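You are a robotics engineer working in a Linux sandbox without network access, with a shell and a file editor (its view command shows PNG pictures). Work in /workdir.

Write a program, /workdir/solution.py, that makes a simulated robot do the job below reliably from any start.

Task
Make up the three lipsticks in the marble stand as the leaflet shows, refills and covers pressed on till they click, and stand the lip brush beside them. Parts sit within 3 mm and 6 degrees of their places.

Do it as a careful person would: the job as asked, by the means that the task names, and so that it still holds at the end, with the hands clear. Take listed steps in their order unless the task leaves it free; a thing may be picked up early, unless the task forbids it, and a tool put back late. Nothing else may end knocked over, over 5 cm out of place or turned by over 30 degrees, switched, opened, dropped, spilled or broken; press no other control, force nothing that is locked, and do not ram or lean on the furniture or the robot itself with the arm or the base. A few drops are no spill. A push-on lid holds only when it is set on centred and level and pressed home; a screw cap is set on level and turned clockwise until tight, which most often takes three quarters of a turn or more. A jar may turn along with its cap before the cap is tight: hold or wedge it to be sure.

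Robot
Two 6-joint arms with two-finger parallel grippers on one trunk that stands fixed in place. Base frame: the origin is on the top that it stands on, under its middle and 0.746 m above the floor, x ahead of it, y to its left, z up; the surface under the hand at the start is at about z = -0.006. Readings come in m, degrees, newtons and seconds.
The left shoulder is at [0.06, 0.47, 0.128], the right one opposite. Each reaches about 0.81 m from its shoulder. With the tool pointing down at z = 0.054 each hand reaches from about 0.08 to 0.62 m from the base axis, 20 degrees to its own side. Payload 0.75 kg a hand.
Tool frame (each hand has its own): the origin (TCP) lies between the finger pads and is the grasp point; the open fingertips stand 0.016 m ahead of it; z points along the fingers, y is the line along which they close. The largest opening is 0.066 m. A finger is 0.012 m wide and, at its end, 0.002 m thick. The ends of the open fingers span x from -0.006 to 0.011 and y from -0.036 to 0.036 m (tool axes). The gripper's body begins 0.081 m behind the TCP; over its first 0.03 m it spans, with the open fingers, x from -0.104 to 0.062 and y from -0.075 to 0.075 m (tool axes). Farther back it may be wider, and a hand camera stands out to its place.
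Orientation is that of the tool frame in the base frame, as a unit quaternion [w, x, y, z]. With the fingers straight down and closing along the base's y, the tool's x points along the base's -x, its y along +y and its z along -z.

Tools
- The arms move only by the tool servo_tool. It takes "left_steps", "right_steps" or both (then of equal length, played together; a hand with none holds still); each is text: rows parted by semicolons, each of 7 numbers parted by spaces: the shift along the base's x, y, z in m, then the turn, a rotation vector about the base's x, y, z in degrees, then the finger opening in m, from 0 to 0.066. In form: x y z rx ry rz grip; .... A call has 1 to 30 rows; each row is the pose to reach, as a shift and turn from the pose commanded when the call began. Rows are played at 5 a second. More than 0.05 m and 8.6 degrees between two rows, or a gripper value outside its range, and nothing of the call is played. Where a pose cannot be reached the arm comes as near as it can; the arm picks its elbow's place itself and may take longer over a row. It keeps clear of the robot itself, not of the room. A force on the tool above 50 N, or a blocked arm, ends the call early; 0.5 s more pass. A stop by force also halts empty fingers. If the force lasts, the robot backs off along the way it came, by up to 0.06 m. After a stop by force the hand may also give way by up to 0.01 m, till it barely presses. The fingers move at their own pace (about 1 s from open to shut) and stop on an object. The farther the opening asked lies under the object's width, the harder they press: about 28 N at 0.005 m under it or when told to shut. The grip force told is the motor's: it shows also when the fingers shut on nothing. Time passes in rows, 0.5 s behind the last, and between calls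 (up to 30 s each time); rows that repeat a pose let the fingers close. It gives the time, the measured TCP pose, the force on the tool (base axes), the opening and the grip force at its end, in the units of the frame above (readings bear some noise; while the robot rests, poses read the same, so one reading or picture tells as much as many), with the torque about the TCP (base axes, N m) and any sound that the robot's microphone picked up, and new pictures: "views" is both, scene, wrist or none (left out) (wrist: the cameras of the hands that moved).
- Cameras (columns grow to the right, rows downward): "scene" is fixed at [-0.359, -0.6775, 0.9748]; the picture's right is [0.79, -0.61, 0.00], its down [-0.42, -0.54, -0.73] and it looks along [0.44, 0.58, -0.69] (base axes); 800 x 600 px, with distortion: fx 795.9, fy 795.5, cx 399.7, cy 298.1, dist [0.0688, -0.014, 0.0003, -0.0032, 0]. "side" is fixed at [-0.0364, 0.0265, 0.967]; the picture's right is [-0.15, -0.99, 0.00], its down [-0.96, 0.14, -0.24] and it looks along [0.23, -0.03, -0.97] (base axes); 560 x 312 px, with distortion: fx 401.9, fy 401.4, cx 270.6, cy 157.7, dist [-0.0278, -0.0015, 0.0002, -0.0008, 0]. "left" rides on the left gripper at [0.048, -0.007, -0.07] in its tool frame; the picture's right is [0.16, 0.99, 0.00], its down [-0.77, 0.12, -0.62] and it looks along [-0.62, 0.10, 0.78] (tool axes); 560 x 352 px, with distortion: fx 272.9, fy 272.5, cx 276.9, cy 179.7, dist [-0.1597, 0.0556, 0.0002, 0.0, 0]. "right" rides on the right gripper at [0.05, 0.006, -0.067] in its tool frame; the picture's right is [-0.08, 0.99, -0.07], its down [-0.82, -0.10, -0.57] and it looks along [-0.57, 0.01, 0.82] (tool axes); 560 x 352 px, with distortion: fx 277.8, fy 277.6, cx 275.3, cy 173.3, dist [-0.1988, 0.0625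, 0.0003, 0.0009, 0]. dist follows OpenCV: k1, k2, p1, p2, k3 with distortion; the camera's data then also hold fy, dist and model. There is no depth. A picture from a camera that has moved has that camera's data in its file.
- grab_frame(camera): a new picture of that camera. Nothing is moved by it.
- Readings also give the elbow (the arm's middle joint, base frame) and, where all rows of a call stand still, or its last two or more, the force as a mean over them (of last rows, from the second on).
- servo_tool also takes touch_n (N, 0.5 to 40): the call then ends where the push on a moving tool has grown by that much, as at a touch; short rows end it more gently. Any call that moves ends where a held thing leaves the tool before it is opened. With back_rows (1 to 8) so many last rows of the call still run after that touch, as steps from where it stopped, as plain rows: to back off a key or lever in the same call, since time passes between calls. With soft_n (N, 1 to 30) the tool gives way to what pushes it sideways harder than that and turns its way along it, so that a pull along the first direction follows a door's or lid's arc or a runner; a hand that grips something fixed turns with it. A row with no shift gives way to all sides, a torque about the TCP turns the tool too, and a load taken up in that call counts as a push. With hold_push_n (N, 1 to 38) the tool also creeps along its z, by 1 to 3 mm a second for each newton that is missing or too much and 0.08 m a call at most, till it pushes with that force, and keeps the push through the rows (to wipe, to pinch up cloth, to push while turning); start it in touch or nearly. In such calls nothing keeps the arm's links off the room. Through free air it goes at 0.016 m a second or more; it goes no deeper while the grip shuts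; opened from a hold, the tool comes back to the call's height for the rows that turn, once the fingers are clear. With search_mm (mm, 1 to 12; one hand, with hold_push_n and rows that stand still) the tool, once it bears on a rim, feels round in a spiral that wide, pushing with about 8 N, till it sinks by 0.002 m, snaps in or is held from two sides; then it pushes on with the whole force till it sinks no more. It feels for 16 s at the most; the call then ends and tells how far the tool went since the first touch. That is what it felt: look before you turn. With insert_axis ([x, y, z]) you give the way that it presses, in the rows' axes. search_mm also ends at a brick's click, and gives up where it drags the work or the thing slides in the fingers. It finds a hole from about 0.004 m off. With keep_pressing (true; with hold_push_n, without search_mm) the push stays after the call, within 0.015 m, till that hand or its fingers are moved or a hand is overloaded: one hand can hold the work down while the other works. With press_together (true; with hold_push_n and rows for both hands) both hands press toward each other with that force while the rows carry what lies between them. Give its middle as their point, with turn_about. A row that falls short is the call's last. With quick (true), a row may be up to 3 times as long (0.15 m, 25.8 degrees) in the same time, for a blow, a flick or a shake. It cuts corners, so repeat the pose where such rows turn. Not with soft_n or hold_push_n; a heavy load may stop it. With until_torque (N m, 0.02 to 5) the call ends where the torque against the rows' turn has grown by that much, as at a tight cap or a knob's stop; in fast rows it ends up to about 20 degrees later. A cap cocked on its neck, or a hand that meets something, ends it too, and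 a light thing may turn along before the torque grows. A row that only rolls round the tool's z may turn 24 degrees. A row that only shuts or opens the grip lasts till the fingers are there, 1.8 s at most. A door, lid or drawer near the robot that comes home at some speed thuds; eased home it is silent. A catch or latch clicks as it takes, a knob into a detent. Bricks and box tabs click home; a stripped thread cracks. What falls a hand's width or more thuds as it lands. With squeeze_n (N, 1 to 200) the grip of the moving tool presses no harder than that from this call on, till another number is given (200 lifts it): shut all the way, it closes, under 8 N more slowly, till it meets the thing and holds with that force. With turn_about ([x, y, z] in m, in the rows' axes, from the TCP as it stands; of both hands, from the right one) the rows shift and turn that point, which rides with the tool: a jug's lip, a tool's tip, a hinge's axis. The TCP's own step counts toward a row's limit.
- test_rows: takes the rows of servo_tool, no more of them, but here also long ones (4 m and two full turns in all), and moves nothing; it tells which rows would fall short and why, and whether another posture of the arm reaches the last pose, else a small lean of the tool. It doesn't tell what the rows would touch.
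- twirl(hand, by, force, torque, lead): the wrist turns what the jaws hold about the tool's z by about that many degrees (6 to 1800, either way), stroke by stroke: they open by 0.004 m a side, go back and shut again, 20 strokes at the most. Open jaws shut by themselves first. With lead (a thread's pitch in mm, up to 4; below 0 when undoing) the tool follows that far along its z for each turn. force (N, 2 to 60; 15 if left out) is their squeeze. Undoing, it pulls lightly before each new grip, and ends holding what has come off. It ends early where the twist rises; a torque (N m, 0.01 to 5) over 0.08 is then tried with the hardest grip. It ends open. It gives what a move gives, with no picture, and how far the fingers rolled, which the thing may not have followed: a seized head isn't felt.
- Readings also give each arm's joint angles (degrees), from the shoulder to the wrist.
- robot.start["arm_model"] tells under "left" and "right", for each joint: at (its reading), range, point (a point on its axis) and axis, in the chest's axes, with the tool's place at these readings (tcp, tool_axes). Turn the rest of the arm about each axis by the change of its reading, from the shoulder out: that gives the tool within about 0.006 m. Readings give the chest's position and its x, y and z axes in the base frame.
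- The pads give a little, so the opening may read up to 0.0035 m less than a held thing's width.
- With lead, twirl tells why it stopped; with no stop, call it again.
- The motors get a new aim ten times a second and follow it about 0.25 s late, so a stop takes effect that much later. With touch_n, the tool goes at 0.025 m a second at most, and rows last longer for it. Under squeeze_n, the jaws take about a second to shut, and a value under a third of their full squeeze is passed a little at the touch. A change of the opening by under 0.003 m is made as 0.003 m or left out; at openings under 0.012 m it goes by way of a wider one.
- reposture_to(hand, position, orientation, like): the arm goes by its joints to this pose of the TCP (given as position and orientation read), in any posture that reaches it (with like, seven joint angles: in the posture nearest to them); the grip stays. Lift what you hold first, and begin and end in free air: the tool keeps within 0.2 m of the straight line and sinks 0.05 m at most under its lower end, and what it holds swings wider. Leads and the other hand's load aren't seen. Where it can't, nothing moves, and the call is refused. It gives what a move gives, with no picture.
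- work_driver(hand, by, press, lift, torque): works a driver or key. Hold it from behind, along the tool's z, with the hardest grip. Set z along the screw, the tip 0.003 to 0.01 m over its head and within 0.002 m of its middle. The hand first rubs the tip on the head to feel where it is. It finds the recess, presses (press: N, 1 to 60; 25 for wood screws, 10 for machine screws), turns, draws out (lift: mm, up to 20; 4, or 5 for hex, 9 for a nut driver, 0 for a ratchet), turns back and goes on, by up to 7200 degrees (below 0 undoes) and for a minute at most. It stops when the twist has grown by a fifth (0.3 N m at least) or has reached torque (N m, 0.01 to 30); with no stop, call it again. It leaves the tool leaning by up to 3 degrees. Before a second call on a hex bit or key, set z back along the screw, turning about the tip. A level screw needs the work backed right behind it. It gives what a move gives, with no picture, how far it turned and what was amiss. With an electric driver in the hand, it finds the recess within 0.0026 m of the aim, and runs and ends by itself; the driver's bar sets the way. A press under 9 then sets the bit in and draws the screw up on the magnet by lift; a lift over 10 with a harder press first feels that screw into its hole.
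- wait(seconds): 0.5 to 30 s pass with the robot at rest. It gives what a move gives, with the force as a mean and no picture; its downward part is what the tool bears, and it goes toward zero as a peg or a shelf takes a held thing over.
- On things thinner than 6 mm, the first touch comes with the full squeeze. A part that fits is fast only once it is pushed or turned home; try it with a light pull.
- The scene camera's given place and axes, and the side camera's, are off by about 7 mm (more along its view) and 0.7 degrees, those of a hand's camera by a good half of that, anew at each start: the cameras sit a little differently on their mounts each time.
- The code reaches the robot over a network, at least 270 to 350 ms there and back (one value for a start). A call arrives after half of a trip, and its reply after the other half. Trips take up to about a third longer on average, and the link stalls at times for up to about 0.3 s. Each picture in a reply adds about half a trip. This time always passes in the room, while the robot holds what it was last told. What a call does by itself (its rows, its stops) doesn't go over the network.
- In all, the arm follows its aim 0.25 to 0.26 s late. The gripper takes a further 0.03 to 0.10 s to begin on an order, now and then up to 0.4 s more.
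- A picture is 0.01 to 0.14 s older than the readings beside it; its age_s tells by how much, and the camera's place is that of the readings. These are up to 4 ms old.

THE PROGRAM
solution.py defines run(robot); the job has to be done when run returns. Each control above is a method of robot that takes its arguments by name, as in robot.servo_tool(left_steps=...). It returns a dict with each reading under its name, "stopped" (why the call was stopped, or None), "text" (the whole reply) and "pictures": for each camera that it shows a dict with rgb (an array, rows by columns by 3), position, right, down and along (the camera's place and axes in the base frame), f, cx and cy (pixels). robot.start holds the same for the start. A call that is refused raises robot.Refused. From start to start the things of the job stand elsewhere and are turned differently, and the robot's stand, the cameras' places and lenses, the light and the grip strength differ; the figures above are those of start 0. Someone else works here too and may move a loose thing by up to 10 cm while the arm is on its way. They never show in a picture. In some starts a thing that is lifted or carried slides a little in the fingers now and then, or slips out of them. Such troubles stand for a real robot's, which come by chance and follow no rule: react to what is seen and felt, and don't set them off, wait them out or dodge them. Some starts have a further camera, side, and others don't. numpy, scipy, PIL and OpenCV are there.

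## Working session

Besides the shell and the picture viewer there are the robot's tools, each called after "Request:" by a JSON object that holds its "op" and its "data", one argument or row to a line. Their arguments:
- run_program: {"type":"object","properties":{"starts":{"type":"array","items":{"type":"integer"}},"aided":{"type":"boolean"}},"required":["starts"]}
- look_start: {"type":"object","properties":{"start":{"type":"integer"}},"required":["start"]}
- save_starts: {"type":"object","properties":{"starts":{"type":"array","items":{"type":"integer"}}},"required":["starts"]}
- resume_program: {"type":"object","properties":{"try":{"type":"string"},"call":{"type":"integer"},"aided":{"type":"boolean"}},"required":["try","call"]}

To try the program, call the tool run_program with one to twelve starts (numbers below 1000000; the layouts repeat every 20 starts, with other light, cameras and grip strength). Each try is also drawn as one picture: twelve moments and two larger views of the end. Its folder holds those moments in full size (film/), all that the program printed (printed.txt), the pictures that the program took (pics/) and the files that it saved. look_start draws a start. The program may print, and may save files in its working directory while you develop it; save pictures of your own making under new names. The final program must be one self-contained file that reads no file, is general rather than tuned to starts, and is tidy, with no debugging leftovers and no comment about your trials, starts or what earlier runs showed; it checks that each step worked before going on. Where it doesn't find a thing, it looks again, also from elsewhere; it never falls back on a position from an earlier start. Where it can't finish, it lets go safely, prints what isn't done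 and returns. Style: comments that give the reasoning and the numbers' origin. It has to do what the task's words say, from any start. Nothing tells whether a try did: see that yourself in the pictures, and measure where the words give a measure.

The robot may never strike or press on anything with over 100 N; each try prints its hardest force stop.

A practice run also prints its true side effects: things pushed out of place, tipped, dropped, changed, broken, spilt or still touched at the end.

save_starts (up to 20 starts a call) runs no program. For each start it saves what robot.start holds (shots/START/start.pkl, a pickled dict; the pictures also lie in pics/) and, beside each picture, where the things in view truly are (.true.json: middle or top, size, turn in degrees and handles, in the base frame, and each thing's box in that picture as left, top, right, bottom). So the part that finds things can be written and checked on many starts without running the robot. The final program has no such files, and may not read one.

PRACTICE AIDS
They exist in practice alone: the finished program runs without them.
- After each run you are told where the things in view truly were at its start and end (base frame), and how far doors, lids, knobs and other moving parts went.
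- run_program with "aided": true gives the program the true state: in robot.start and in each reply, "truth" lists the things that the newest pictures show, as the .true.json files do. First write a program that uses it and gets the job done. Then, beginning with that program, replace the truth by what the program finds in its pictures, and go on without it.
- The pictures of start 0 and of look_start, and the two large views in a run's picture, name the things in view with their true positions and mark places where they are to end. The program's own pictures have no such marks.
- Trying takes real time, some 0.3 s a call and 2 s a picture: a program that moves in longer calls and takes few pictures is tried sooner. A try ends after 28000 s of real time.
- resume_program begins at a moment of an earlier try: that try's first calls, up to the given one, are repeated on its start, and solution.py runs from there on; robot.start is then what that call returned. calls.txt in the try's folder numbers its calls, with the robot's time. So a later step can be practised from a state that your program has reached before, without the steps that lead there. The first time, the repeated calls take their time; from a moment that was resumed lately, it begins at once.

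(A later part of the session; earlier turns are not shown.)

```bash
cd /workdir; cat src/40_pictures.py src/45_fitting.py src/50_stand.py src/52_parts.py
```

```text
# ---------------------------------------------------------------------------
# Pictures
# ---------------------------------------------------------------------------

class Picture:
    """One picture. That of a hand camera keeps the joint angles it was taken
    at, so that its pose improves with the arm's calibration."""

    def __init__(self, data, arm=None):
        self.rgb = cv2.GaussianBlur(data["rgb"].astype(np.float32), (0, 0), 0.7)
        self.focal = np.array([data["f"], data.get("fy", data["f"])])
        self.centre = np.array([data["cx"], data["cy"]])
        self.distortion = data.get("dist", np.zeros(5))
        self.camera = told_camera(data)
        self.arm = arm
        self.clear = np.ones(self.rgb.shape[:2], np.uint8)
        if arm:
            self.joints = backward(shifted(self.camera @ inverse(arm.told_mount), -arm.shoulder))
            self.gap = arm.gap
            self.place()

    def place(self):
        """Take the camera's pose from the arm, and blank out the fingers."""
        tool = self.arm.tool_at(self.joints)
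        self.camera = tool @ self.arm.mount
        self.clear[:] = 1
        for side in (-1, 1):
            self.blank_finger(tool, self.gap, side)

    def blank_finger(self, tool, gap, side):
        self.clear[self.covered_by(carry(tool, (FINGER + [0, gap / 2, 0]) * [1, side, 1]))] = 0

    def covered_by(self, points):
        """The pixels within 4 px of the hull of these points."""
        mask = np.zeros(self.rgb.shape[:2], np.uint8)
        cv2.fillConvexPoly(mask, cv2.convexHull(self.project(points).astype(np.int32)), 1)
        return cv2.dilate(mask, np.ones((9, 9))) > 0

    @property
    def eye(self):
        return self.camera[:3, 3]

    @property
    def white(self):
        return self.arm.white

    def project(self, points, camera=None):
        local = carry(inverse(self.camera if camera is None else camera), points)
        depth = np.maximum(local[..., 2], MM)
        x, y = local[..., 0] / depth, local[..., 1] / depth
        k1, k2, p1, p2, k3 = self.distortion
        # The lens polynomial holds within the picture only (its corners are at r2 < 3).
        r2 = np.minimum(x * x + y * y, 3)
        gain = 1 + r2 * (k1 + r2 * (k2 + r2 * k3)) + 2 * np.clip(p1 * y + p2 * x, -0.1, 0.1)
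        return np.stack([x * gain + p2 * r2, y * gain + p1 * r2], -1) * self.focal + self.centre

    def colours(self, pixels):
        return sample(self.rgb, pixels, cv2.BORDER_REPLICATE)

    def shows(self, pixels):
        return sample(self.clear, pixels, cv2.BORDER_CONSTANT) > 0


def told_camera(data):
    axes = Rotation.from_matrix(np.c_[data["right"], data["down"], data["along"]])
    return pose(data["position"], axes.as_matrix())


def sample(image, pixels, border):
    """The image's values at any array of pixel places."""
    flat = np.clip(pixels, -9, 9999).astype(np.float32).reshape(-1, 2)
    padded = np.pad(flat, ((0, 512 - len(flat) % 512), (0, 0))).reshape(-1, 512, 2)
    values = cv2.remap(image, padded, None, cv2.INTER_LINEAR, borderMode=border)
    return values.reshape(-1, *image.shape[2:])[:len(flat)].reshape(
        pixels.shape[:-1] + image.shape[2:])


def tint(shades):
    """Red and blue against green, as logarithms: the same in light and in shadow."""
    red, green, blue = np.moveaxis(np.log(shades + 0.04), -1, 0)
    return red - green, blue - green


def ramp(value, zero, one):
    return np.clip((value - zero) / (one - zero), 0, 1)


def whiteness(shades):
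    return ramp(np.hypot(*tint(shades)), 0.14, 0.05) * ramp(shades[..., 1], 0.25, 0.4)


def paint_likeness(shades):
    """From 0 to 1 for lacquer, wax, gold and black. Shades are relative to the
    marble. Wood has a little more red than green, and less blue."""
    red, blue = tint(shades)
    lit = ramp(shades.max(-1), 0.08, 0.14)
    cool = ramp(np.maximum(blue - 2 * red, -2 * red), 0.08, 0.2) * lit
    wax = ramp(red + 1.2 * blue, 0.2, 0.35) * ramp(red - 0.4 * blue, 0, 0.08) * lit
    return np.array([np.maximum(cool, whiteness(shades)), wax, ramp(blue, -0.1, -0.3) * (1 - wax),
                     ramp(shades.max(-1), 0.4, 0.2) * (1 - wax)])


# ---------------------------------------------------------------------------
# Fitting a shape's edges to pictures
# ---------------------------------------------------------------------------

STEP = 0.5  # px between the samples across an edge


class Outline:
    """A thing's edge points in one picture, and the contrast across each of
    them, up to `reach` pixels to either side."""

    def __init__(self, thing, picture, others, reach):
        self.thing, self.picture, self.others = thing, picture, others
        nominal, directions, sorts = thing.marks_seen_from(picture.eye, others)
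        pixels = picture.project(thing.point(nominal))
        shown = picture.shows(pixels)
        seen, painted = shown & (sorts <= SHARP), shown & (sorts > SHARP)
        self.shades, self.paints = picture.colours(pixels[painted]) / picture.white, sorts[painted]
        self.nominal, self.pixels = nominal[seen], pixels[seen]
        points = thing.point(self.nominal)
        slopes = (picture.project(points[:, None] + 1e-5 * np.eye(3)) - self.pixels[:, None]) / 1e-5
        along = np.einsum("nk,nkj->nj", directions[seen], slopes)
        self.across = unit(along[:, ::-1] * [1, -1])
        per_shift = np.einsum("nkj,nj->nk", slopes, self.across)
        # Pixels that each point moves across its edge for a twist of the thing.
        self.rates = np.c_[per_shift, np.cross(points - thing.place, per_shift)]
        offsets = np.arange(-reach - STEP, reach + 1.5 * STEP, STEP)
        crossing = self.pixels[:, None] + self.across[:, None] * offsets[:, None]
        one, two = (picture.colours(crossing + side * unit(along)[:, None]) for side in (-0.75, 0.75))
        colours = (one + two) / 2
        self.contrast = edge_contrast(colours[:, 2:] - colours[:, :-2], (two - one)[:, 1:-1] / 1.5,
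                                      length(colours).mean(1, keepdims=True))

    def shades_beside(self):
        """Shades 2 mm outside the outline, where no known thing accounts for them."""
        eye, points = self.picture.eye, self.thing.point(self.nominal)
        aside = 2 * MM * unit(self.rates[:, :3])
        points = np.r_[points + aside, points - aside]
        for thing in (self.thing, *self.others):
            points = points[~thing.hides(eye, 3 * points - 2 * eye, MM)]
        pixels = self.picture.project(points)
        return self.picture.colours(pixels[self.picture.shows(pixels)]) / self.picture.white


def edge_contrast(across, along, brightness):
    """How much more the colour changes across a line than along it. 1 is just
    above grain and wood stripes: per pixel, 2 grey levels and 3 % of the brightness."""
    return np.maximum(length(across) - length(along), 0) / (2 + 0.03 * brightness)


def sureness(contrast):
    """From 0 to 1, so that one glaring edge cannot outvote several plain ones."""
    return contrast ** 2 / (1 + contrast ** 2)


def nearest_edges(contrast, expected, tolerance):
    """For each point, the offset (px) of the likeliest edge, and its sureness."""
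    offsets = (np.arange(contrast.shape[1]) - contrast.shape[1] // 2)[1:-1] * STEP
    before, here, after = contrast[:, :-2], contrast[:, 1:-1], contrast[:, 2:]
    likely = ((here > before) & (here >= after)) * sureness(here) * np.exp(
        -0.5 * ((offsets - expected[:, None]) / tolerance) ** 2)
    best = np.arange(len(here)), likely.argmax(1)
    bend = np.maximum(2 * here[best] - before[best] - after[best], 1e-6)
    fine = np.clip((after[best] - before[best]) / (2 * bend), -0.5, 0.5)
    return offsets[best[1]] + STEP * fine, likely[best]


def search_edges(contrast, rates, start):
    """The step (in units of the doubt) that lays most points on edges. Random
    trials close in on it, so a nearer but wrong edge does not catch the fit."""
    chance = np.random.default_rng(0)
    rows, middle = np.arange(len(rates)), contrast.shape[1] // 2
    best = np.zeros(rates.shape[1])
    for width in (1, 0.6, 0.35, 0.2, 0.1):
        blur = max(0.7, 0.25 * width * np.median(length(rates))) / STEP
        support = gaussian_filter1d(maximum_filter1d(sureness(contrast), round(blur) | 1), blur)
        trials = best + np.r_[[0 * best], chance.normal(0, width, (300, len(best)))]
        columns = np.clip(np.rint(trials @ rates.T / STEP).astype(int) + middle, 0, 2 * middle)
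        scores = support[rows, columns].mean(1) - 0.002 * ((start + trials) ** 2).sum(1)
        best = trials[scores.argmax()]
    return best


def fit(thing, pictures, doubt, others=(), searches=1):
    """The thing moved to where its edges match the pictures best; its `match`
    tells how well. Each column of `doubt` is a twist by which it may be off."""
    amounts = np.zeros(doubt.shape[1])
    for stage in range(searches + 2):
        found = thing.at(nudged(thing.pose, doubt @ amounts))
        outlines = [Outline(found, p, others, 24 if stage < searches else 4) for p in pictures]
        if sum(len(o.pixels) for o in outlines) < 8:
            return found
        rates = np.concatenate([o.rates for o in outlines]) @ doubt
        contrast = np.concatenate([o.contrast for o in outlines])
        if stage < searches:
            amounts += search_edges(contrast, rates, amounts)
            continue
        # Points of one edge err together, so each counts as if it were 1 px unsure.
        step = 0 * amounts
        for tolerance in (1.5, 1.2, 0.9, 0.9):
            offsets, weights = nearest_edges(contrast, rates @ step, tolerance)
            weighted = rates.T * weights
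            step = np.linalg.solve(weighted @ rates + np.eye(len(step)), weighted @ offsets - amounts)
        amounts += step
    found = thing.at(nudged(thing.pose, doubt @ amounts))
    found.match = weights.mean()
    rate_paint(found, outlines)
    return found


def rate_paint(thing, outlines):
    """Note the thing's shade, and count into its match whether its paints are
    where they belong, and not just outside its outline."""
    shades = np.concatenate([o.shades for o in outlines])
    paints = np.concatenate([o.paints for o in outlines])
    if not len(paints):
        return
    agreement = paint_likeness(shades)[paints - LACQUER, np.arange(len(paints))].mean()
    if paints.min() <= WAX:
        thing.shade = np.median(shades[paints == paints.min()], axis=0)
        beside = np.concatenate([o.shades_beside() for o in outlines])
        agreement -= 2 * paint_likeness(beside)[paints.min() - LACQUER].sum() / (len(beside) + 9)
    thing.match += (0.5 if thing.kind == "refill" else 0.25) * (agreement - thing.match)


def doubt_of(level=0.0, height=0.0, tilt=0.0, yaw=0.0):
    """Doubts in mm and degrees, as `fit` takes them."""
    spread = np.array([level * MM, level * MM, height * MM, tilt * DEG, tilt * DEG, yaw * DEG])
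    return np.diag(spread)[:, spread > 0]


def best_of(things):
    return max(things, key=lambda thing: thing.match, default=None)


# ---------------------------------------------------------------------------
# Finding the stand and the rack
# ---------------------------------------------------------------------------

def top_face(kind, x, y):
    """Whether these points (mm) lie on a block's top and not in its holes."""
    if kind == "rack":
        half, holes = RACK_HALF, [np.hypot(x - at, y) < 7 for at in RACK_HOLES]
    else:
        half, holes = STAND_HALF, [np.maximum(abs(x - at), abs(y)) < 13 for at in POCKETS]
        holes.append(np.hypot(x - BRUSH_HOLE, y) < 6)
    return (abs(x) < half[0]) & (abs(y) < half[1]) & ~np.any(holes, axis=0)


def spot_block(kind, pictures, top, sizes):
    """Where the pictures look most like a block whose top is at height `top`.

    They are laid onto that plane and searched for a face that is brighter than
    its holes and than its shaded sides. Marble stands out from wood in blue."""
    cell = 2 * MM
    xs, ys = np.arange(-0.1, 0.7, cell), np.arange(-0.45, 0.45, cell)
    inflow = np.zeros((len(xs), len(ys)), np.float32)
    for picture in pictures:
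        pixels = picture.project(lattice(xs, ys, [top])).reshape(len(xs), len(ys), 2)
        light = np.log(picture.colours(pixels)[..., 2 if kind == "stand" else 0] + 20)
        slope = np.stack(np.gradient(cv2.GaussianBlur(light, (0, 0), 1)), -1)
        slope *= (picture.shows(pixels) / (length(slope) + 0.06))[..., None]
        # Summed over a face, this is how much of its border brightens inward.
        inflow -= np.gradient(slope[..., 0], axis=0) + np.gradient(slope[..., 1], axis=1)
    span = np.arange(-52, 53) * cell
    best = (-np.inf,)
    for size, yaw in itertools.product(sizes, np.arange(0, 360, 4) * DEG):
        x, y, _ = (lattice(span, span, [0]) @ rot_z(yaw) / (size * MM)).T
        face = top_face(kind, x, y).reshape(len(span), -1).astype(np.float32)
        scores = cv2.matchTemplate(inflow, face, cv2.TM_CCORR)
        i, j = np.unravel_index(scores.argmax(), scores.shape)
        best = max(best, (scores[i, j] / size, xs[i] - span[0], ys[j] - span[0], yaw, size))
    _, x, y, yaw, size = best
    return Thing(kind, pose([x, y, top], rot_z(yaw)), size)


def spot_stand(picture, top, sizes):
    """The stand as one uncalibrated picture has it. Its two ends look much
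    alike, so it is fitted both ways round."""
    rough = spot_block("stand", [picture], top, sizes)
    ways = rough, rough.at(rough.pose @ pose(axes=rot_z(np.pi)))
    return best_of(fit(way, [picture], stand_doubt(way, picture), searches=2) for way in ways)


def stand_doubt(stand, picture):
    """A single picture fixes the line of sight, but less so the distance and tilt."""
    return np.c_[doubt_of(1.5, 1.5, 2.5, 2), np.r_[8 * MM * unit(stand.place - picture.eye), 0, 0, 0]]


def marble_colour(stand, picture):
    """What white looks like to this camera."""
    pixels = picture.project(stand.point(lattice(np.arange(-80, 81, 5), [-28, -21, 21, 28], [0]) * MM))
    return np.median(picture.colours(pixels)[picture.shows(pixels)], axis=0)


# ---------------------------------------------------------------------------
# Finding the small parts: seeds where the pictures agree on a paint or on sharp
# detail, then a search through the ways in which a part can rest there.
# ---------------------------------------------------------------------------

# The seed of a refill is in its coloured end, that of the brush in its handle (mm).
SEED_HEIGHT = {"refill": 9, "brush": -15}


def resting_ways(kind):
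    """Axes of a part that stands, leans on a board's edge, lies or is upside down."""
    ways = {"case": ((0, 90, 15), (15, 360, 20), (90, 360, 15), (180, 90, 15)),
            "cover": ((0, 90, 15), (90, 360, 10), (180, 90, 15)),
            "refill": ((0, 1, 1), (90, 360, 10)),
            "brush": ((0, 1, 1), (90, 360, 6))}[kind]
    return [rot_z(yaw * DEG) @ rot_y(tilt * DEG)
            for tilt, period, step in ways for yaw in range(0, period, step)]


def edge_cues(rgb, count=8):
    """Sureness of an edge at each pixel, for `count` directions across it."""
    down, right = np.gradient(rgb, axis=(0, 1))
    brightness = cv2.blur(length(rgb), (9, 9))
    return np.array([sureness(edge_contrast(c * right + s * down, c * down - s * right, brightness))
                     for c, s, _ in spokes(2 * count)[:count].astype(np.float32)])


class Patch:
    """What a picture shows round a place, at about 1.2 mm to a pixel, as cues:
    eight directions of edges and the four paints."""
    HALF = 64

    def __init__(self, picture, place):
        self.picture, self.middle = picture, picture.project(place)
        self.zoom = 1.2 * MM * picture.focal[0] / length(place - picture.eye)
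        span = np.arange(-self.HALF, self.HALF + 1)
        pixels = self.middle + self.zoom * np.stack(np.meshgrid(span, span), -1)
        rgb = picture.colours(pixels)
        # Edges are widened to bridge the search's steps. Less than the usual share
        # of a cue counts against a pose; what is out of sight counts for nothing.
        edges = [cv2.GaussianBlur(cv2.dilate(cue, None), (0, 0), 0.8) for cue in edge_cues(rgb)]
        self.cues = (np.r_[edges, paint_likeness(rgb / picture.white)] - 0.3) * picture.shows(pixels)

    def _index(self, points):
        column, row = np.rint((self.picture.project(points) - self.middle) / self.zoom).astype(int).T
        return row * self.cues.shape[2] + column

    def support(self, thing, shifts, others):
        """The mean cue under the thing's marks, for each shift of it."""
        nominal, directions, sorts = thing.marks_seen_from(self.picture.eye, others)
        points = thing.point(nominal)
        along = self.picture.project(points + MM * directions) - self.picture.project(points)
        across = np.rint(heading(along.T) / np.pi * 8).astype(int) + 4
        cue = np.where(sorts <= SHARP, across % 8, 8 + sorts - LACQUER)
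        start = cue * self.cues[0].size + self.cues[0].size // 2 + self._index(points)
        moves = self._index(thing.place + shifts) - self._index(thing.place)
        return self.cues.take(start + moves[:, None], mode="clip").sum(1) / (len(points) + 5)


def views_of(place, pictures, others, most=7):
    """The nearest pictures that show a place from above."""
    around = place + spokes(4) * 12 * MM
    good = [p for p in pictures if p.shows(p.project(around)).all() and unit(p.eye - place)[2] > 0.35
            and not any(other.hides(p.eye, around).all() for other in others)]
    return sorted(good, key=lambda p: length(p.eye - place))[:most]


def floor_under(points, table, blocks):
    """The height of the table, or of the stand's or rack's top, under each point."""
    floor = np.full(points.shape[:-1], table)
    for block in blocks:
        if block.kind in ("stand", "rack"):
            inside = points * [1, 1, 0] + UP * (block.place[2] - 5 * MM)
            floor = np.where(block.distance(inside) < -4 * MM, block.place[2], floor)
    return floor


def recognise(kinds, place, size, pictures, table, others):
    """The part of one of these kinds that fits best within 12 mm of a place."""
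    pictures = views_of(place, pictures, others)
    if len(pictures) < 2:
        return None
    others = [other for other in others if other.distance(place) < 60 * MM]
    floor = floor_under(place, table, others)
    patches = [Patch(picture, place) for picture in pictures[:5]]
    level = np.arange(-12.5, 13, 2.5)
    shifts = lattice(level, level, [0, BOARD / 2, BOARD]) * MM
    found = []
    for kind in kinds:
        guesses = []
        for axes in resting_ways(kind):
            middle = place - axes[:, 2] * SEED_HEIGHT.get(kind, 0) * MM
            guess = Thing(kind, pose(middle, axes), size)
            guess.pose[2, 3] += floor - guess.skin[:, 2].min()
            support = sum(patch.support(guess, shifts, others) for patch in patches)
            guesses.append((support.max(), guess.at(shifted(guess.pose, shifts[support.argmax()]))))
        guesses.sort(key=lambda guess: -guess[0])
        found += [fit(guess, pictures, doubt_of(1.5, 2, 4, 5), others) for _, guess in guesses[:6]]
    # A part neither floats nor sinks into anything.
    best = best_of(part for part in found
                   if -3 * MM < part.skin[:, 2].min() - floor < (BOARD + 4) * MM
                   and not any(part.overlaps(other) for other in others))
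    return best and refit(best, pictures, others)


def refit(part, pictures, others):
    """The part fitted afresh. It is taken to rest flat unless leaning fits clearly better."""
    free = fit(part, pictures, doubt_of(1.5, 1.5, 5, 4), others)
    up = free.pose[2, :3]
    if abs(up[2]) < 0.7 and part.kind in ("refill", "brush"):
        face = unit(up * [1, 1, 0])
    else:
        face = np.sign(up) * (abs(up) == abs(up).max())
    righted = nudged(free.pose, np.r_[0, 0, 0, np.cross(free.pose[:3, :3] @ face, UP)])
    flat = fit(part.at(righted), pictures, doubt_of(1, 1, 0, 3), others)
    return flat if flat.match > free.match - 0.03 else free


def seeds(pictures, table, blocks):
    """(kinds, place) for each spot above the table at which the pictures agree."""
    # Cue, its height in mm, the kinds it points to, blur in cells, how many at most.
    # A standing white case takes on the table's tint; its collar's detail gives it away.
    searches = ((0, 14, ("case", "cover"), 2, 8), (1, 8, ("refill",), 1.5, 4), (1, 38, ("refill",), 1, 1),
                (2, 6, ("brush",), 1.5, 2), (3, 39, ("case",), 1, 5))
    xs, ys = np.arange(0, 0.6, 3 * MM), np.arange(-0.42, 0.42, 3 * MM)
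    ground = lattice(xs, ys, [0])
    ground[:, 2] = floor_under(ground, table, blocks)
    votes, voters = np.zeros((2, len(searches), len(ground)))
    for picture in pictures:
        cues = seed_cues(picture, blocks)
        for row, (cue, height, *_) in enumerate(searches):
            points = ground + UP * height * MM
            pixels = picture.project(points)
            seen = picture.shows(pixels) & (unit(picture.eye - points)[:, 2] > 0.45)
            for block in blocks:
                seen[seen] = ~block.hides(picture.eye, points[seen], 2 * MM)
            votes[row, seen] += sample(cues[cue], pixels[seen], cv2.BORDER_REPLICATE)
            voters[row] += seen
    found = []
    for (_, _, kinds, blur, most), share in zip(searches, votes / np.maximum(voters + 0.5, 3)):
        share = gaussian_filter(share.reshape(len(xs), -1), blur)
        peaks = np.flatnonzero((share == maximum_filter(share, 15)) & (share > 0.25))
        found += [(kinds, ground[i] + UP * 12 * MM)
                  for i in sorted(peaks, key=lambda i: -share.flat[i])[:most]]
    return found


def seed_cues(picture, blocks):
    """Lacquer, wax, black and detail at each pixel, where nothing known explains them."""
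    shades = picture.rgb / picture.white
    lacquer, wax, _, black = paint_likeness(shades)
    # Corners and rims have edges in all directions; wood stripes in only one.
    detail = 5 * np.min([cv2.GaussianBlur(cue, (0, 0), 5) for cue in edge_cues(picture.rgb, 4)], 0)
    cues = np.array([lacquer, wax, black * (1 - lacquer), np.minimum(detail, 1)], np.float32)
    for block in blocks:
        known = picture.covered_by(block.skin)
        cues[2:, known] = 0
        if block.kind == "stand":
            cues[0, known] -= whiteness(shades[known])
        elif block.kind != "rack":
            cues[:2, known] = 0
    return cues


def racked_parts(rack, pictures):
    """The refills and the brush that stand in the rack's holes."""
    parts = []
    for x in RACK_HOLES:
        standing = [Thing(kind, pose(rack.point(np.array([x, 0, HALF_LENGTH[kind] - RACK_DEPTH]) * MM)),
                          rack.size) for kind in ("refill", "brush")]
        views = views_of(standing[0].place, pictures, ())
        parts.append(best_of(fit(part, views, doubt_of(1, 1, 2), [rack]) for part in standing))
    return [part for part in parts if part.match > 0.5]


def find_parts(pictures, size, table, known):
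    """The loose parts that the pictures show, the best match for each spot."""
    found = [recognise(kinds, place, size, pictures, table, known)
             for kinds, place in seeds(pictures, table, known)]
    parts = []
    for part in sorted(filter(None, found), key=lambda part: -part.match):
        if part.match > 0.2 and not any(part.overlaps(other) for other in parts):
            parts.append(part)
    return parts
```

```bash
cd /workdir; cat src/53_leaflet.py src/55_calibration.py src/60_arm.py src/65_room.py
```

```text
# ---------------------------------------------------------------------------
# The leaflet
# ---------------------------------------------------------------------------

def spot_leaflet(pictures, table):
    """The leaflet, as a white sheet that faces the robot with wood before and beside its foot."""
    upright = pose(axes=rot_z(-np.pi / 2) @ rot_x(LEAFLET_SLOPE)) @ pose([0, LEAFLET_HALF[1] * MM, 0])
    across = np.arange(-195, 196, 39)
    paper = carry(upright, lattice(across, [-141, -125, -40], [0]) * MM)
    wood = np.r_[lattice([-12, -30], across, [0]), lattice([0, 15, 30, 45], [-230, 230], [0])] * MM
    feet = lattice(np.arange(0.25, 0.65, 0.01), np.arange(-0.3, 0.3, 0.015), [table])
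    whites = [whiteness(p.rgb / p.white).astype(np.float32) - 0.4 for p in pictures]
    best = (-np.inf,)
    for yaw in np.arange(-24, 25, 3) * DEG:
        scores = 0
        for picture, white in zip(pictures, whites):
            for sign, points in ((1, paper), (-1, wood)):
                pixels = picture.project(feet[:, None] + points @ rot_z(yaw).T)
                scores += sign * sample(white * picture.clear, pixels, cv2.BORDER_CONSTANT).sum(1)
        best = max(best, (scores.max(), yaw, scores.argmax()))
    return Thing("leaflet", pose(feet[best[2]], rot_z(best[1])) @ upright)


def drawn_shades(leaflet, picture, places, half):
    """The ink at these places of the sheet against its paper; None if they are not in sight."""
    span = np.linspace(-half, half, 15)
    spots = np.c_[places, np.zeros(len(places))][:, None] + lattice(span, span, [0])
    inked = picture.project(leaflet.point(spots * MM))
    blank = picture.project(leaflet.point((spots + [0, 25 if places[0][1] > 0 else 43, 0]) * MM))
    if not (picture.shows(inked).all() and picture.shows(blank).all()):
        return None
    paper = np.median(picture.colours(blank), axis=(0, 1))
    # A drawn refill is thin: the fifth of the spot with the least green is its ink.
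    return [ink[ink[:, 1] <= np.percentile(ink[:, 1], 20)].mean(0) / paper
            for ink in picture.colours(inked)]


# ---------------------------------------------------------------------------
# Calibration. The hands truly lie degrees off their readings, but steadily so:
# the arms learn their errors from pictures of the stand taken from all sides.
# ---------------------------------------------------------------------------

# How far each unknown may be off, after the robot's description.
ARM_DOUBT = np.r_[[2.5 * DEG] * 6,                  # the joints' zeros
                  [5 * MM] * 3, [0.4 * DEG] * 3,    # the camera on its bracket
                  [2 * MM] * 3, [0.5 * DEG] * 3]    # the arm's foot
STAND_DOUBT = np.r_[[100 * MM] * 3, 10 * DEG, 0.1]  # its place, yaw and size


def calibrate(arms, sightings, stand):
    """Set the arms' errors from (picture, stand as fitted in it alone) pairs.
    Returns the stand, and by how many pixels each picture still misses it."""
    marks = []
    for picture, seen in sightings:
        outline = Outline(seen, picture, (), 4)
        offsets, weights = nearest_edges(outline.contrast, np.zeros(len(outline.pixels)), 1.2)
        # The top's outer border is its one crisp edge; the pockets are chamfered.
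        crisp = (weights > 0.3) & (outline.nominal[:, 2] == 0) & (
            (abs(outline.nominal[:, :2]) / MM > np.subtract(STAND_HALF, 1)).any(1))
        pixels = outline.pixels + outline.across * offsets[:, None]
        marks.append((picture, outline.nominal[crisp], pixels[crisp], outline.across[crisp]))

    def apply(amounts):
        for arm, errors in zip(arms, amounts[5:].reshape(len(arms), -1) * ARM_DOUBT):
            arm.zeros = errors[:6]
            arm.mount = nudged(arm.told_mount, errors[6:12])
            arm.foot = nudged(pose(arm.shoulder), errors[12:])
        *shift, yaw, growth = amounts[:5] * STAND_DOUBT
        return Thing("stand", nudged(stand.pose, np.r_[shift, 0, 0, yaw]), stand.size + growth)

    def misses(amounts):
        placed = apply(amounts)
        return [((p.project(placed.point(nominal), p.arm.tool_at(p.joints) @ p.arm.mount) - pixels)
                 * across).sum(1) for p, nominal, pixels, across in marks]

    def cost(amounts):
        # Misses of over half a pixel weigh less, so that a wrong picture stands out.
        off = np.concatenate(misses(amounts))
        return np.r_[2 * off / (1 + (off / 0.5) ** 2) ** 0.3, amounts]

    start = np.zeros(len(STAND_DOUBT) + len(arms) * len(ARM_DOUBT))
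    best = least_squares(cost, start, ftol=1e-4, max_nfev=60).x
    return apply(best), np.array([np.percentile(np.r_[abs(off), 9], 75) for off in misses(best)])


# ---------------------------------------------------------------------------
# An arm. Each joint is a spring with dry friction: it follows its aim only
# when that leads it by more than some slack, and gravity shifts that band.
# ---------------------------------------------------------------------------

# Measured on the arm: torque against lead, and the lead in slow moves to either side.
STIFFNESS = np.array([43, 240, 215, 78, 37, 10])                # N m per radian
SLACK = np.array([0.11, 0.77, 0.35, 0.11, 0.15, 0.12]) * DEG
SAG = np.array([0, 0.8, 0.25, 0, 0.25, 0]) * DEG

OPEN = 66 * MM
ROW_SHIFT, ROW_TURN = 45 * MM, 8.3 * DEG                        # just under servo_tool's limits


class Arm:
    def __init__(self, robot, side):
        self.robot, self.side = robot, side
        model, chest = robot.start["arm_model"][side], np.round(robot.start["chest position"], 3)
        self.shoulder = chest + model["point"][1]
        tool_axes = Rotation.from_matrix(np.transpose(model["tool_axes"])).as_matrix()
        self.told_mount = (inverse(pose(chest + model["tcp"], tool_axes))
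                           @ told_camera(robot.start["pictures"][side]))
        self.zeros, self.mount, self.foot = np.zeros(6), self.told_mount, pose(self.shoulder)
        self.white = np.full(3, 160.0)
        self.load = None        # the part in the fingers, with its pose in the tool's frame
        self.load_gap = 0.0
        self.clicked = False
        self.read(robot.start)
        self.aim, self.opening = self.joints - SAG, OPEN
        self.bias = -SAG        # the lead at which a joint's friction bears nothing

    def read(self, reply):
        mirror = -1 if self.side == "left" else 1
        rough = np.delete(reply[f"{self.side}_joint angles"], 2) * DEG * [mirror, 1, 1, mirror, 1, mirror]
        # The angles are rounded to 0.1 degrees, which is 1 mm at the tool; its position to 0.1 mm.
        miss = reply[f"{self.side}_position"] - self.shoulder - forward(rough)[:3, 3]
        self.joints = rough + np.linalg.pinv(jacobian(rough)[:3]) @ miss
        self.gap = reply[f"{self.side}_finger_gap"]
        self.clicked |= any(sound in str(reply.get("heard")) for sound in ("click", "snap"))

    def tool_at(self, joints):
        return self.foot @ forward(joints + self.zeros)

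    def joints_for(self, tool):
        return backward(inverse(self.foot) @ tool) - self.zeros

    @property
    def tool(self):
        return self.tool_at(self.joints)

    @property
    def held(self):
        return self.load.at(self.tool @ self.load.pose)

    def balls(self, joints, opening):
        """The hand with its load and the forearm, as balls in the room."""
        finger = FINGER_BALLS + [0, opening / 2, 0, 0]
        camera = [*self.mount[:3, 3] - 15 * MM * UP, 21 * MM]
        load = np.pad(self.load.skin[::8], ((0, 0), (0, 1))) if self.load else np.zeros((0, 4))
        hand = np.r_[finger, finger * [1, -1, 1, 1], BODY_BALLS, [camera], load]
        elbow, wrist = carry(self.foot, joint_frames(joints + self.zeros)[0][2:4])
        return np.r_[np.c_[carry(self.tool_at(joints), hand[:, :3]), hand[:, 3]],
                     np.c_[np.linspace(elbow, wrist, 8), np.full(8, 45 * MM)]]

    def picture(self):
        return Picture(self.robot.grab_frame(camera=self.side)["pictures"][self.side], self)

    def send(self, aims, **options):
        """One call that leads the joints through these aims. Returns why it was stopped, if it was."""
        start = forward(self.aim)
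        rows = [[*twist_between(start, forward(aim)) / np.repeat([1, DEG], 3), self.opening] for aim in aims]
        steps = ";".join(" ".join(f"{value:.5f}" for value in row) for row in rows)
        try:
            reply = self.robot.servo_tool(**{f"{self.side}_steps": steps}, **options)
        except self.robot.Refused as refusal:
            raise Trouble(f"a move was refused: {refusal}") from refusal
        self.read(reply)
        self.aim = aims[-1]
        if reply["stopped"]:
            self.aim, self.bias = self.joints, -SAG
        # The pads give by 1 mm or so; more than that, and the fingers have lost their hold.
        if self.load and self.gap < self.load_gap - 5 * MM:
            lost, self.load = self.load, None
            raise Trouble(f"the {lost} slipped out of the fingers")
        return reply["stopped"]

    def play(self, aims):
        # Twenty rows stay short of half a turn, beyond which a rotation vector is ambiguous.
        for first in range(0, len(aims), 20):
            stopped = self.send(aims[first:first + 20])
            if stopped:
                raise Trouble(stopped)

    def follow(self, way, pace=1.0):
        """Move through these joint angles, to within the slack. Pace 1 is the fastest."""
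        corners = [self.aim] + [joints - SAG for joints in way]
        self.play([aim for a, b in zip(corners, corners[1:]) for aim in stations(a, b, pace)]
                  + corners[-1:])
        # The pose commanded at the start isn't told; where the arm comes to rest reveals it by and by.
        self.aim = self.aim + 0.08 * (self.joints - SAG - self.aim)
        lead = self.aim - self.joints
        self.bias = np.clip((self.bias - SAG) / 2, lead - SLACK, lead + SLACK)

    def creep(self, tool):
        """One slow move toward a pose. Returns what each joint is still short of it."""
        goal = self.joints_for(tool)
        if joint_margin(goal) < -5 * DEG:
            raise Trouble(f"the {self.side} arm is at the end of its reach")
        step = goal - self.joints
        # A joint that is as good as there gets no lead beyond the bias: friction holds it.
        aim = goal + self.bias + SLACK * np.sign(step) * (abs(step) > 0.07 * DEG)
        relaxed = self.joints + self.bias
        self.play(stations(self.aim, relaxed, 0.5) + stations(relaxed, aim, 0.12))
        return goal - self.joints

    def settle(self, tool, tolerance=1.5 * MM):
        """Creep through free air until the tool is at this pose. Each move ends
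        some 0.6 mm off by chance, so a few tries are all that is of use."""
        for _ in range(4):
            short = self.creep(tool)
            self.bias = self.bias + 0.4 * np.clip(short, -0.7 * DEG, 0.7 * DEG)
            if length(self.tool[:3, 3] - tool[:3, 3]) < tolerance:
                return

    def press(self, force):
        """Bear straight down with this force (N). Aiming lower instead would also
        push sideways, since the joints differ in stiffness."""
        wrench = -force * np.r_[UP, np.cross(self.tool[:3, :3] @ PINCH, UP)]
        lead = jacobian(self.joints + self.zeros).T @ wrench / STIFFNESS
        self.play(stations(self.aim, self.joints + self.bias + lead, 0.15))

    def search(self):
        """Feel round on a rim for the hole, with a light push."""
        self.send([self.aim] * 2, search_mm=3, hold_push_n=5, insert_axis=[0, 0, -1])

    def set_fingers(self, opening):
        self.opening = min(opening, OPEN)
        self.play([self.aim] * 2)

    def line_to(self, tool):
        """Joint angles along the straight way to a pose, as far as the arm reaches."""
        twist = twist_between(self.tool, tool)
        shares = np.linspace(0, 1, int(length(twist[:3]) / (15 * MM)) + 2)[1:]
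        way = (self.joints_for(nudged(self.tool, twist * share)) for share in shares)
        return list(itertools.takewhile(lambda joints: joint_margin(joints) > -3 * DEG, way))


def stations(start, end, pace):
    """Even steps from one set of joint angles to another, each short enough for a row."""
    count = 1
    while True:
        steps = list(np.linspace(start, end, count + 1))
        tools = [forward(joints) for joints in steps]
        twists = np.array([twist_between(a, b) for a, b in zip(tools, tools[1:])])
        excess = max(length(twists[:, :3]).max() / ROW_SHIFT, length(twists[:, 3:]).max() / ROW_TURN) / pace
        if excess <= 1:
            return steps[1:]
        count = int(count * excess) + 1


# ---------------------------------------------------------------------------
# The room: what is known to stand where, and how an arm gets round it
# ---------------------------------------------------------------------------

BERTH = 15 * MM     # kept from everything in fast moves, which stray by about 1 cm
# Drawn in like this, the hand is 0.3 m over the table and clear of the work at any waist angle.
TUCKED = np.array([0, -18, 95, 0, 98, 0]) * DEG
# In this direction (tool axes) the hand's camera looks past the fingertips.
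SIGHT = rot_y(-22 * DEG)


class Room:
    def __init__(self, robot):
        self.arms = [Arm(robot, side) for side in ("left", "right")]
        self.chance = np.random.default_rng(0)
        self.table = -6 * MM    # as the robot's description has it, until the stand tells
        # How high things may reach that are not known yet: at first, the leaflet.
        self.unknown_height = 2 * LEAFLET_HALF[1] * np.sin(LEAFLET_SLOPE) * MM
        self.stand = self.leaflet = self.rack = None
        self.loose = []
        self.seated = []        # with their poses in the stand's frame

    @property
    def built(self):
        return [part.at(self.stand.pose @ part.pose) for part in self.seated]

    @property
    def fixtures(self):
        feet = [Thing("foot", pose([*arm.shoulder[:2], self.table])) for arm in self.arms]
        blocks = filter(None, (self.stand, self.leaflet, self.rack))
        return [Thing("pole", pose(self.table * UP)), *feet, *blocks, *self.built]

    def things(self, but=None):
        return self.fixtures + [part for part in self.loose if part is not but]

    def other(self, arm):
        return self.arms[arm is self.arms[0]]

    def nearest_arms(self, place):
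        return sorted(self.arms, key=lambda arm: length(arm.shoulder - place))

    def berth(self, arm, way, also=()):
        """The arm's distance from everything, for each set of joint angles in `way`."""
        balls = np.array([arm.balls(joints, max(arm.gap, arm.opening)) for joints in way])
        other = self.other(arm)
        others = np.concatenate([other.balls(other.joints, other.gap), *also])
        return np.minimum.reduce([clearance(balls, self.things()), ball_clearance(balls, others),
                                  lowest(balls) - self.table - self.unknown_height])

    def shortfall(self, arm, corners):
        """By how much a way through these joint angles passes too close to something."""
        way = [arm.joints] + [q for a, b in zip([arm.joints, *corners], corners) for q in stations(a, b, 0.6)]
        berths = self.berth(arm, way)
        tips = np.array([forward(joints)[:3, 3] for joints in way])
        # Where an end of the way lies close to something, the way has to draw off from there.
        needed = [berths[end] - 3 * MM + 0.1 * length(tips - tips[end]) for end in (0, -1)]
        return (np.minimum(BERTH, np.minimum(*needed)) - berths).max()

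    def route(self, arm, goal, detours=0, leeway=0.0):
        """A free way to these joint angles, or None: with the arm drawn in at either
        end as far as needed, else by one of so many random detours."""
        def drawn_in(joints, share):
            return joints + (TUCKED - joints) * [0, share, share, share, share, 0]

        ways = [[drawn_in(arm.joints, first), drawn_in(goal, last), goal]
                for first, last in sorted(itertools.product((0, 0.25, 0.55, 1), repeat=2), key=sum)]
        for share in self.chance.uniform(0, 1, detours):
            via = arm.joints + (goal - arm.joints) * share + self.chance.normal(0, 20 * DEG, 6)
            ways.append([np.clip(via, JOINT_LOW, JOINT_HIGH), goal])
        return next((way for way in ways if self.shortfall(arm, way) < leeway), None)

    def travel(self, arm, goal):
        way = self.route(arm, goal, 40) or self.route(arm, goal, 100, BERTH / 2)
        if way is None:
            raise Trouble(f"the {arm.side} arm finds no free way")
        arm.follow(way, 0.6 if arm.load else 1)

    def park(self, arm):
        if abs(arm.joints - TUCKED)[:5].max() > 5 * DEG:
            self.travel(arm, TUCKED)

    def above(self, arm, tool):
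        """The pose over this one from which the arm may move fast, or the highest in reach."""
        for _ in range(14):
            higher = shifted(tool, 10 * MM * UP)
            if joint_margin(arm.joints_for(higher)) < 0:
                break
            tool = higher
            if self.berth(arm, [arm.joints_for(tool)])[0] > BERTH + 5 * MM:
                break
        return tool

    def come_down(self, arm, tool):
        self.travel(arm, arm.joints_for(self.above(arm, tool)))
        arm.follow(arm.line_to(tool), 0.35)

    def rise(self, arm):
        arm.follow(arm.line_to(self.above(arm, arm.tool)), 0.3)

    def vantages(self, arm, place, distances, slopes):
        """Random joint angles that aim the camera at a place, and its eye for each.
        Distances (m) and slopes above the level (degrees) are ranges."""
        count = 4000
        angles = self.chance.uniform([-180, 90 + slopes[0], -180], [180, 90 + slopes[1], 180], (count, 3))
        sights = Rotation.from_euler("ZYZ", angles, degrees=True).as_matrix()
        eyes = place - sights[..., 2] * self.chance.uniform(*distances, (count, 1))
        tools = np.tile(np.eye(4), (count, 1, 1))
        tools[:, :3, :3] = sights @ SIGHT.T
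        tools[:, :3, 3] = eyes - tools[:, :3, :3] @ arm.mount[:3, 3]
        joints = arm.joints_for(tools)
        reached = joint_margin(joints) > 0
        return joints[reached], eyes[reached]

    def hidden(self, place, eyes):
        """From which eyes something hides the place, other than what is at it."""
        return np.any([t.hides(place, eyes, 2 * MM) for t in self.things() if t.distance(place) > 4 * MM], 0)

    def look(self, arm, place, distances, slopes, dislike, also=()):
        """A picture of a place from the free vantage whose eye is least disliked; None if
        there is none. `also` are further balls to keep clear of."""
        if not arm.load:
            arm.opening = OPEN
        joints, eyes = self.vantages(arm, place, distances, slopes)
        costs = dislike(eyes) + 5 * length(eyes - place) + 0.1 * length(joints - arm.joints)
        for batch in np.array_split(joints[np.argsort(costs)], 20):
            for goal in batch[self.berth(arm, batch, also) > BERTH + 3 * MM][:2] if len(batch) else ():
                way = self.route(arm, goal)
                if way:
                    arm.follow(way)
                    return arm.picture()
        return None

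    def look_around(self, place, count, distances, slopes):
        """Pictures of a place from directions well apart."""
        pictures = []

        def dislike(eyes):
            alike = [np.maximum(unit(eyes - place) @ unit(p.eye - place) - 0.4, 0) ** 2 for p in pictures]
            return 6 * sum(alike) + 3 * self.hidden(place, eyes)

        for arm in sorted(self.nearest_arms(place), key=lambda arm: arm.load is not None):
            while len(pictures) < count:
                self.park(self.other(arm))
                picture = self.look(arm, place, distances, slopes, dislike)
                if picture is None:
                    break
                pictures.append(picture)
        return pictures


def lowest(balls):
    return (balls[..., 2] - balls[..., 3]).min(-1)


def clearance(balls, things, most=80 * MM):
    """For each set of balls, its distance from the nearest thing."""
    gaps = np.full(balls.shape[:-1], most)
    for thing in things:
        near = length(balls[..., :3] - thing.place) - balls[..., 3] < thing.shape.radius * thing.size + most
        gaps[near] = np.minimum(gaps[near], thing.distance(balls[near][:, :3]) - balls[near][:, 3])
    return gaps.min(-1)


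def ball_clearance(balls, others):
    return np.array([(cdist(b[:, :3], others[:, :3]) - b[:, 3:] - others[:, 3]).min() for b in balls])
```

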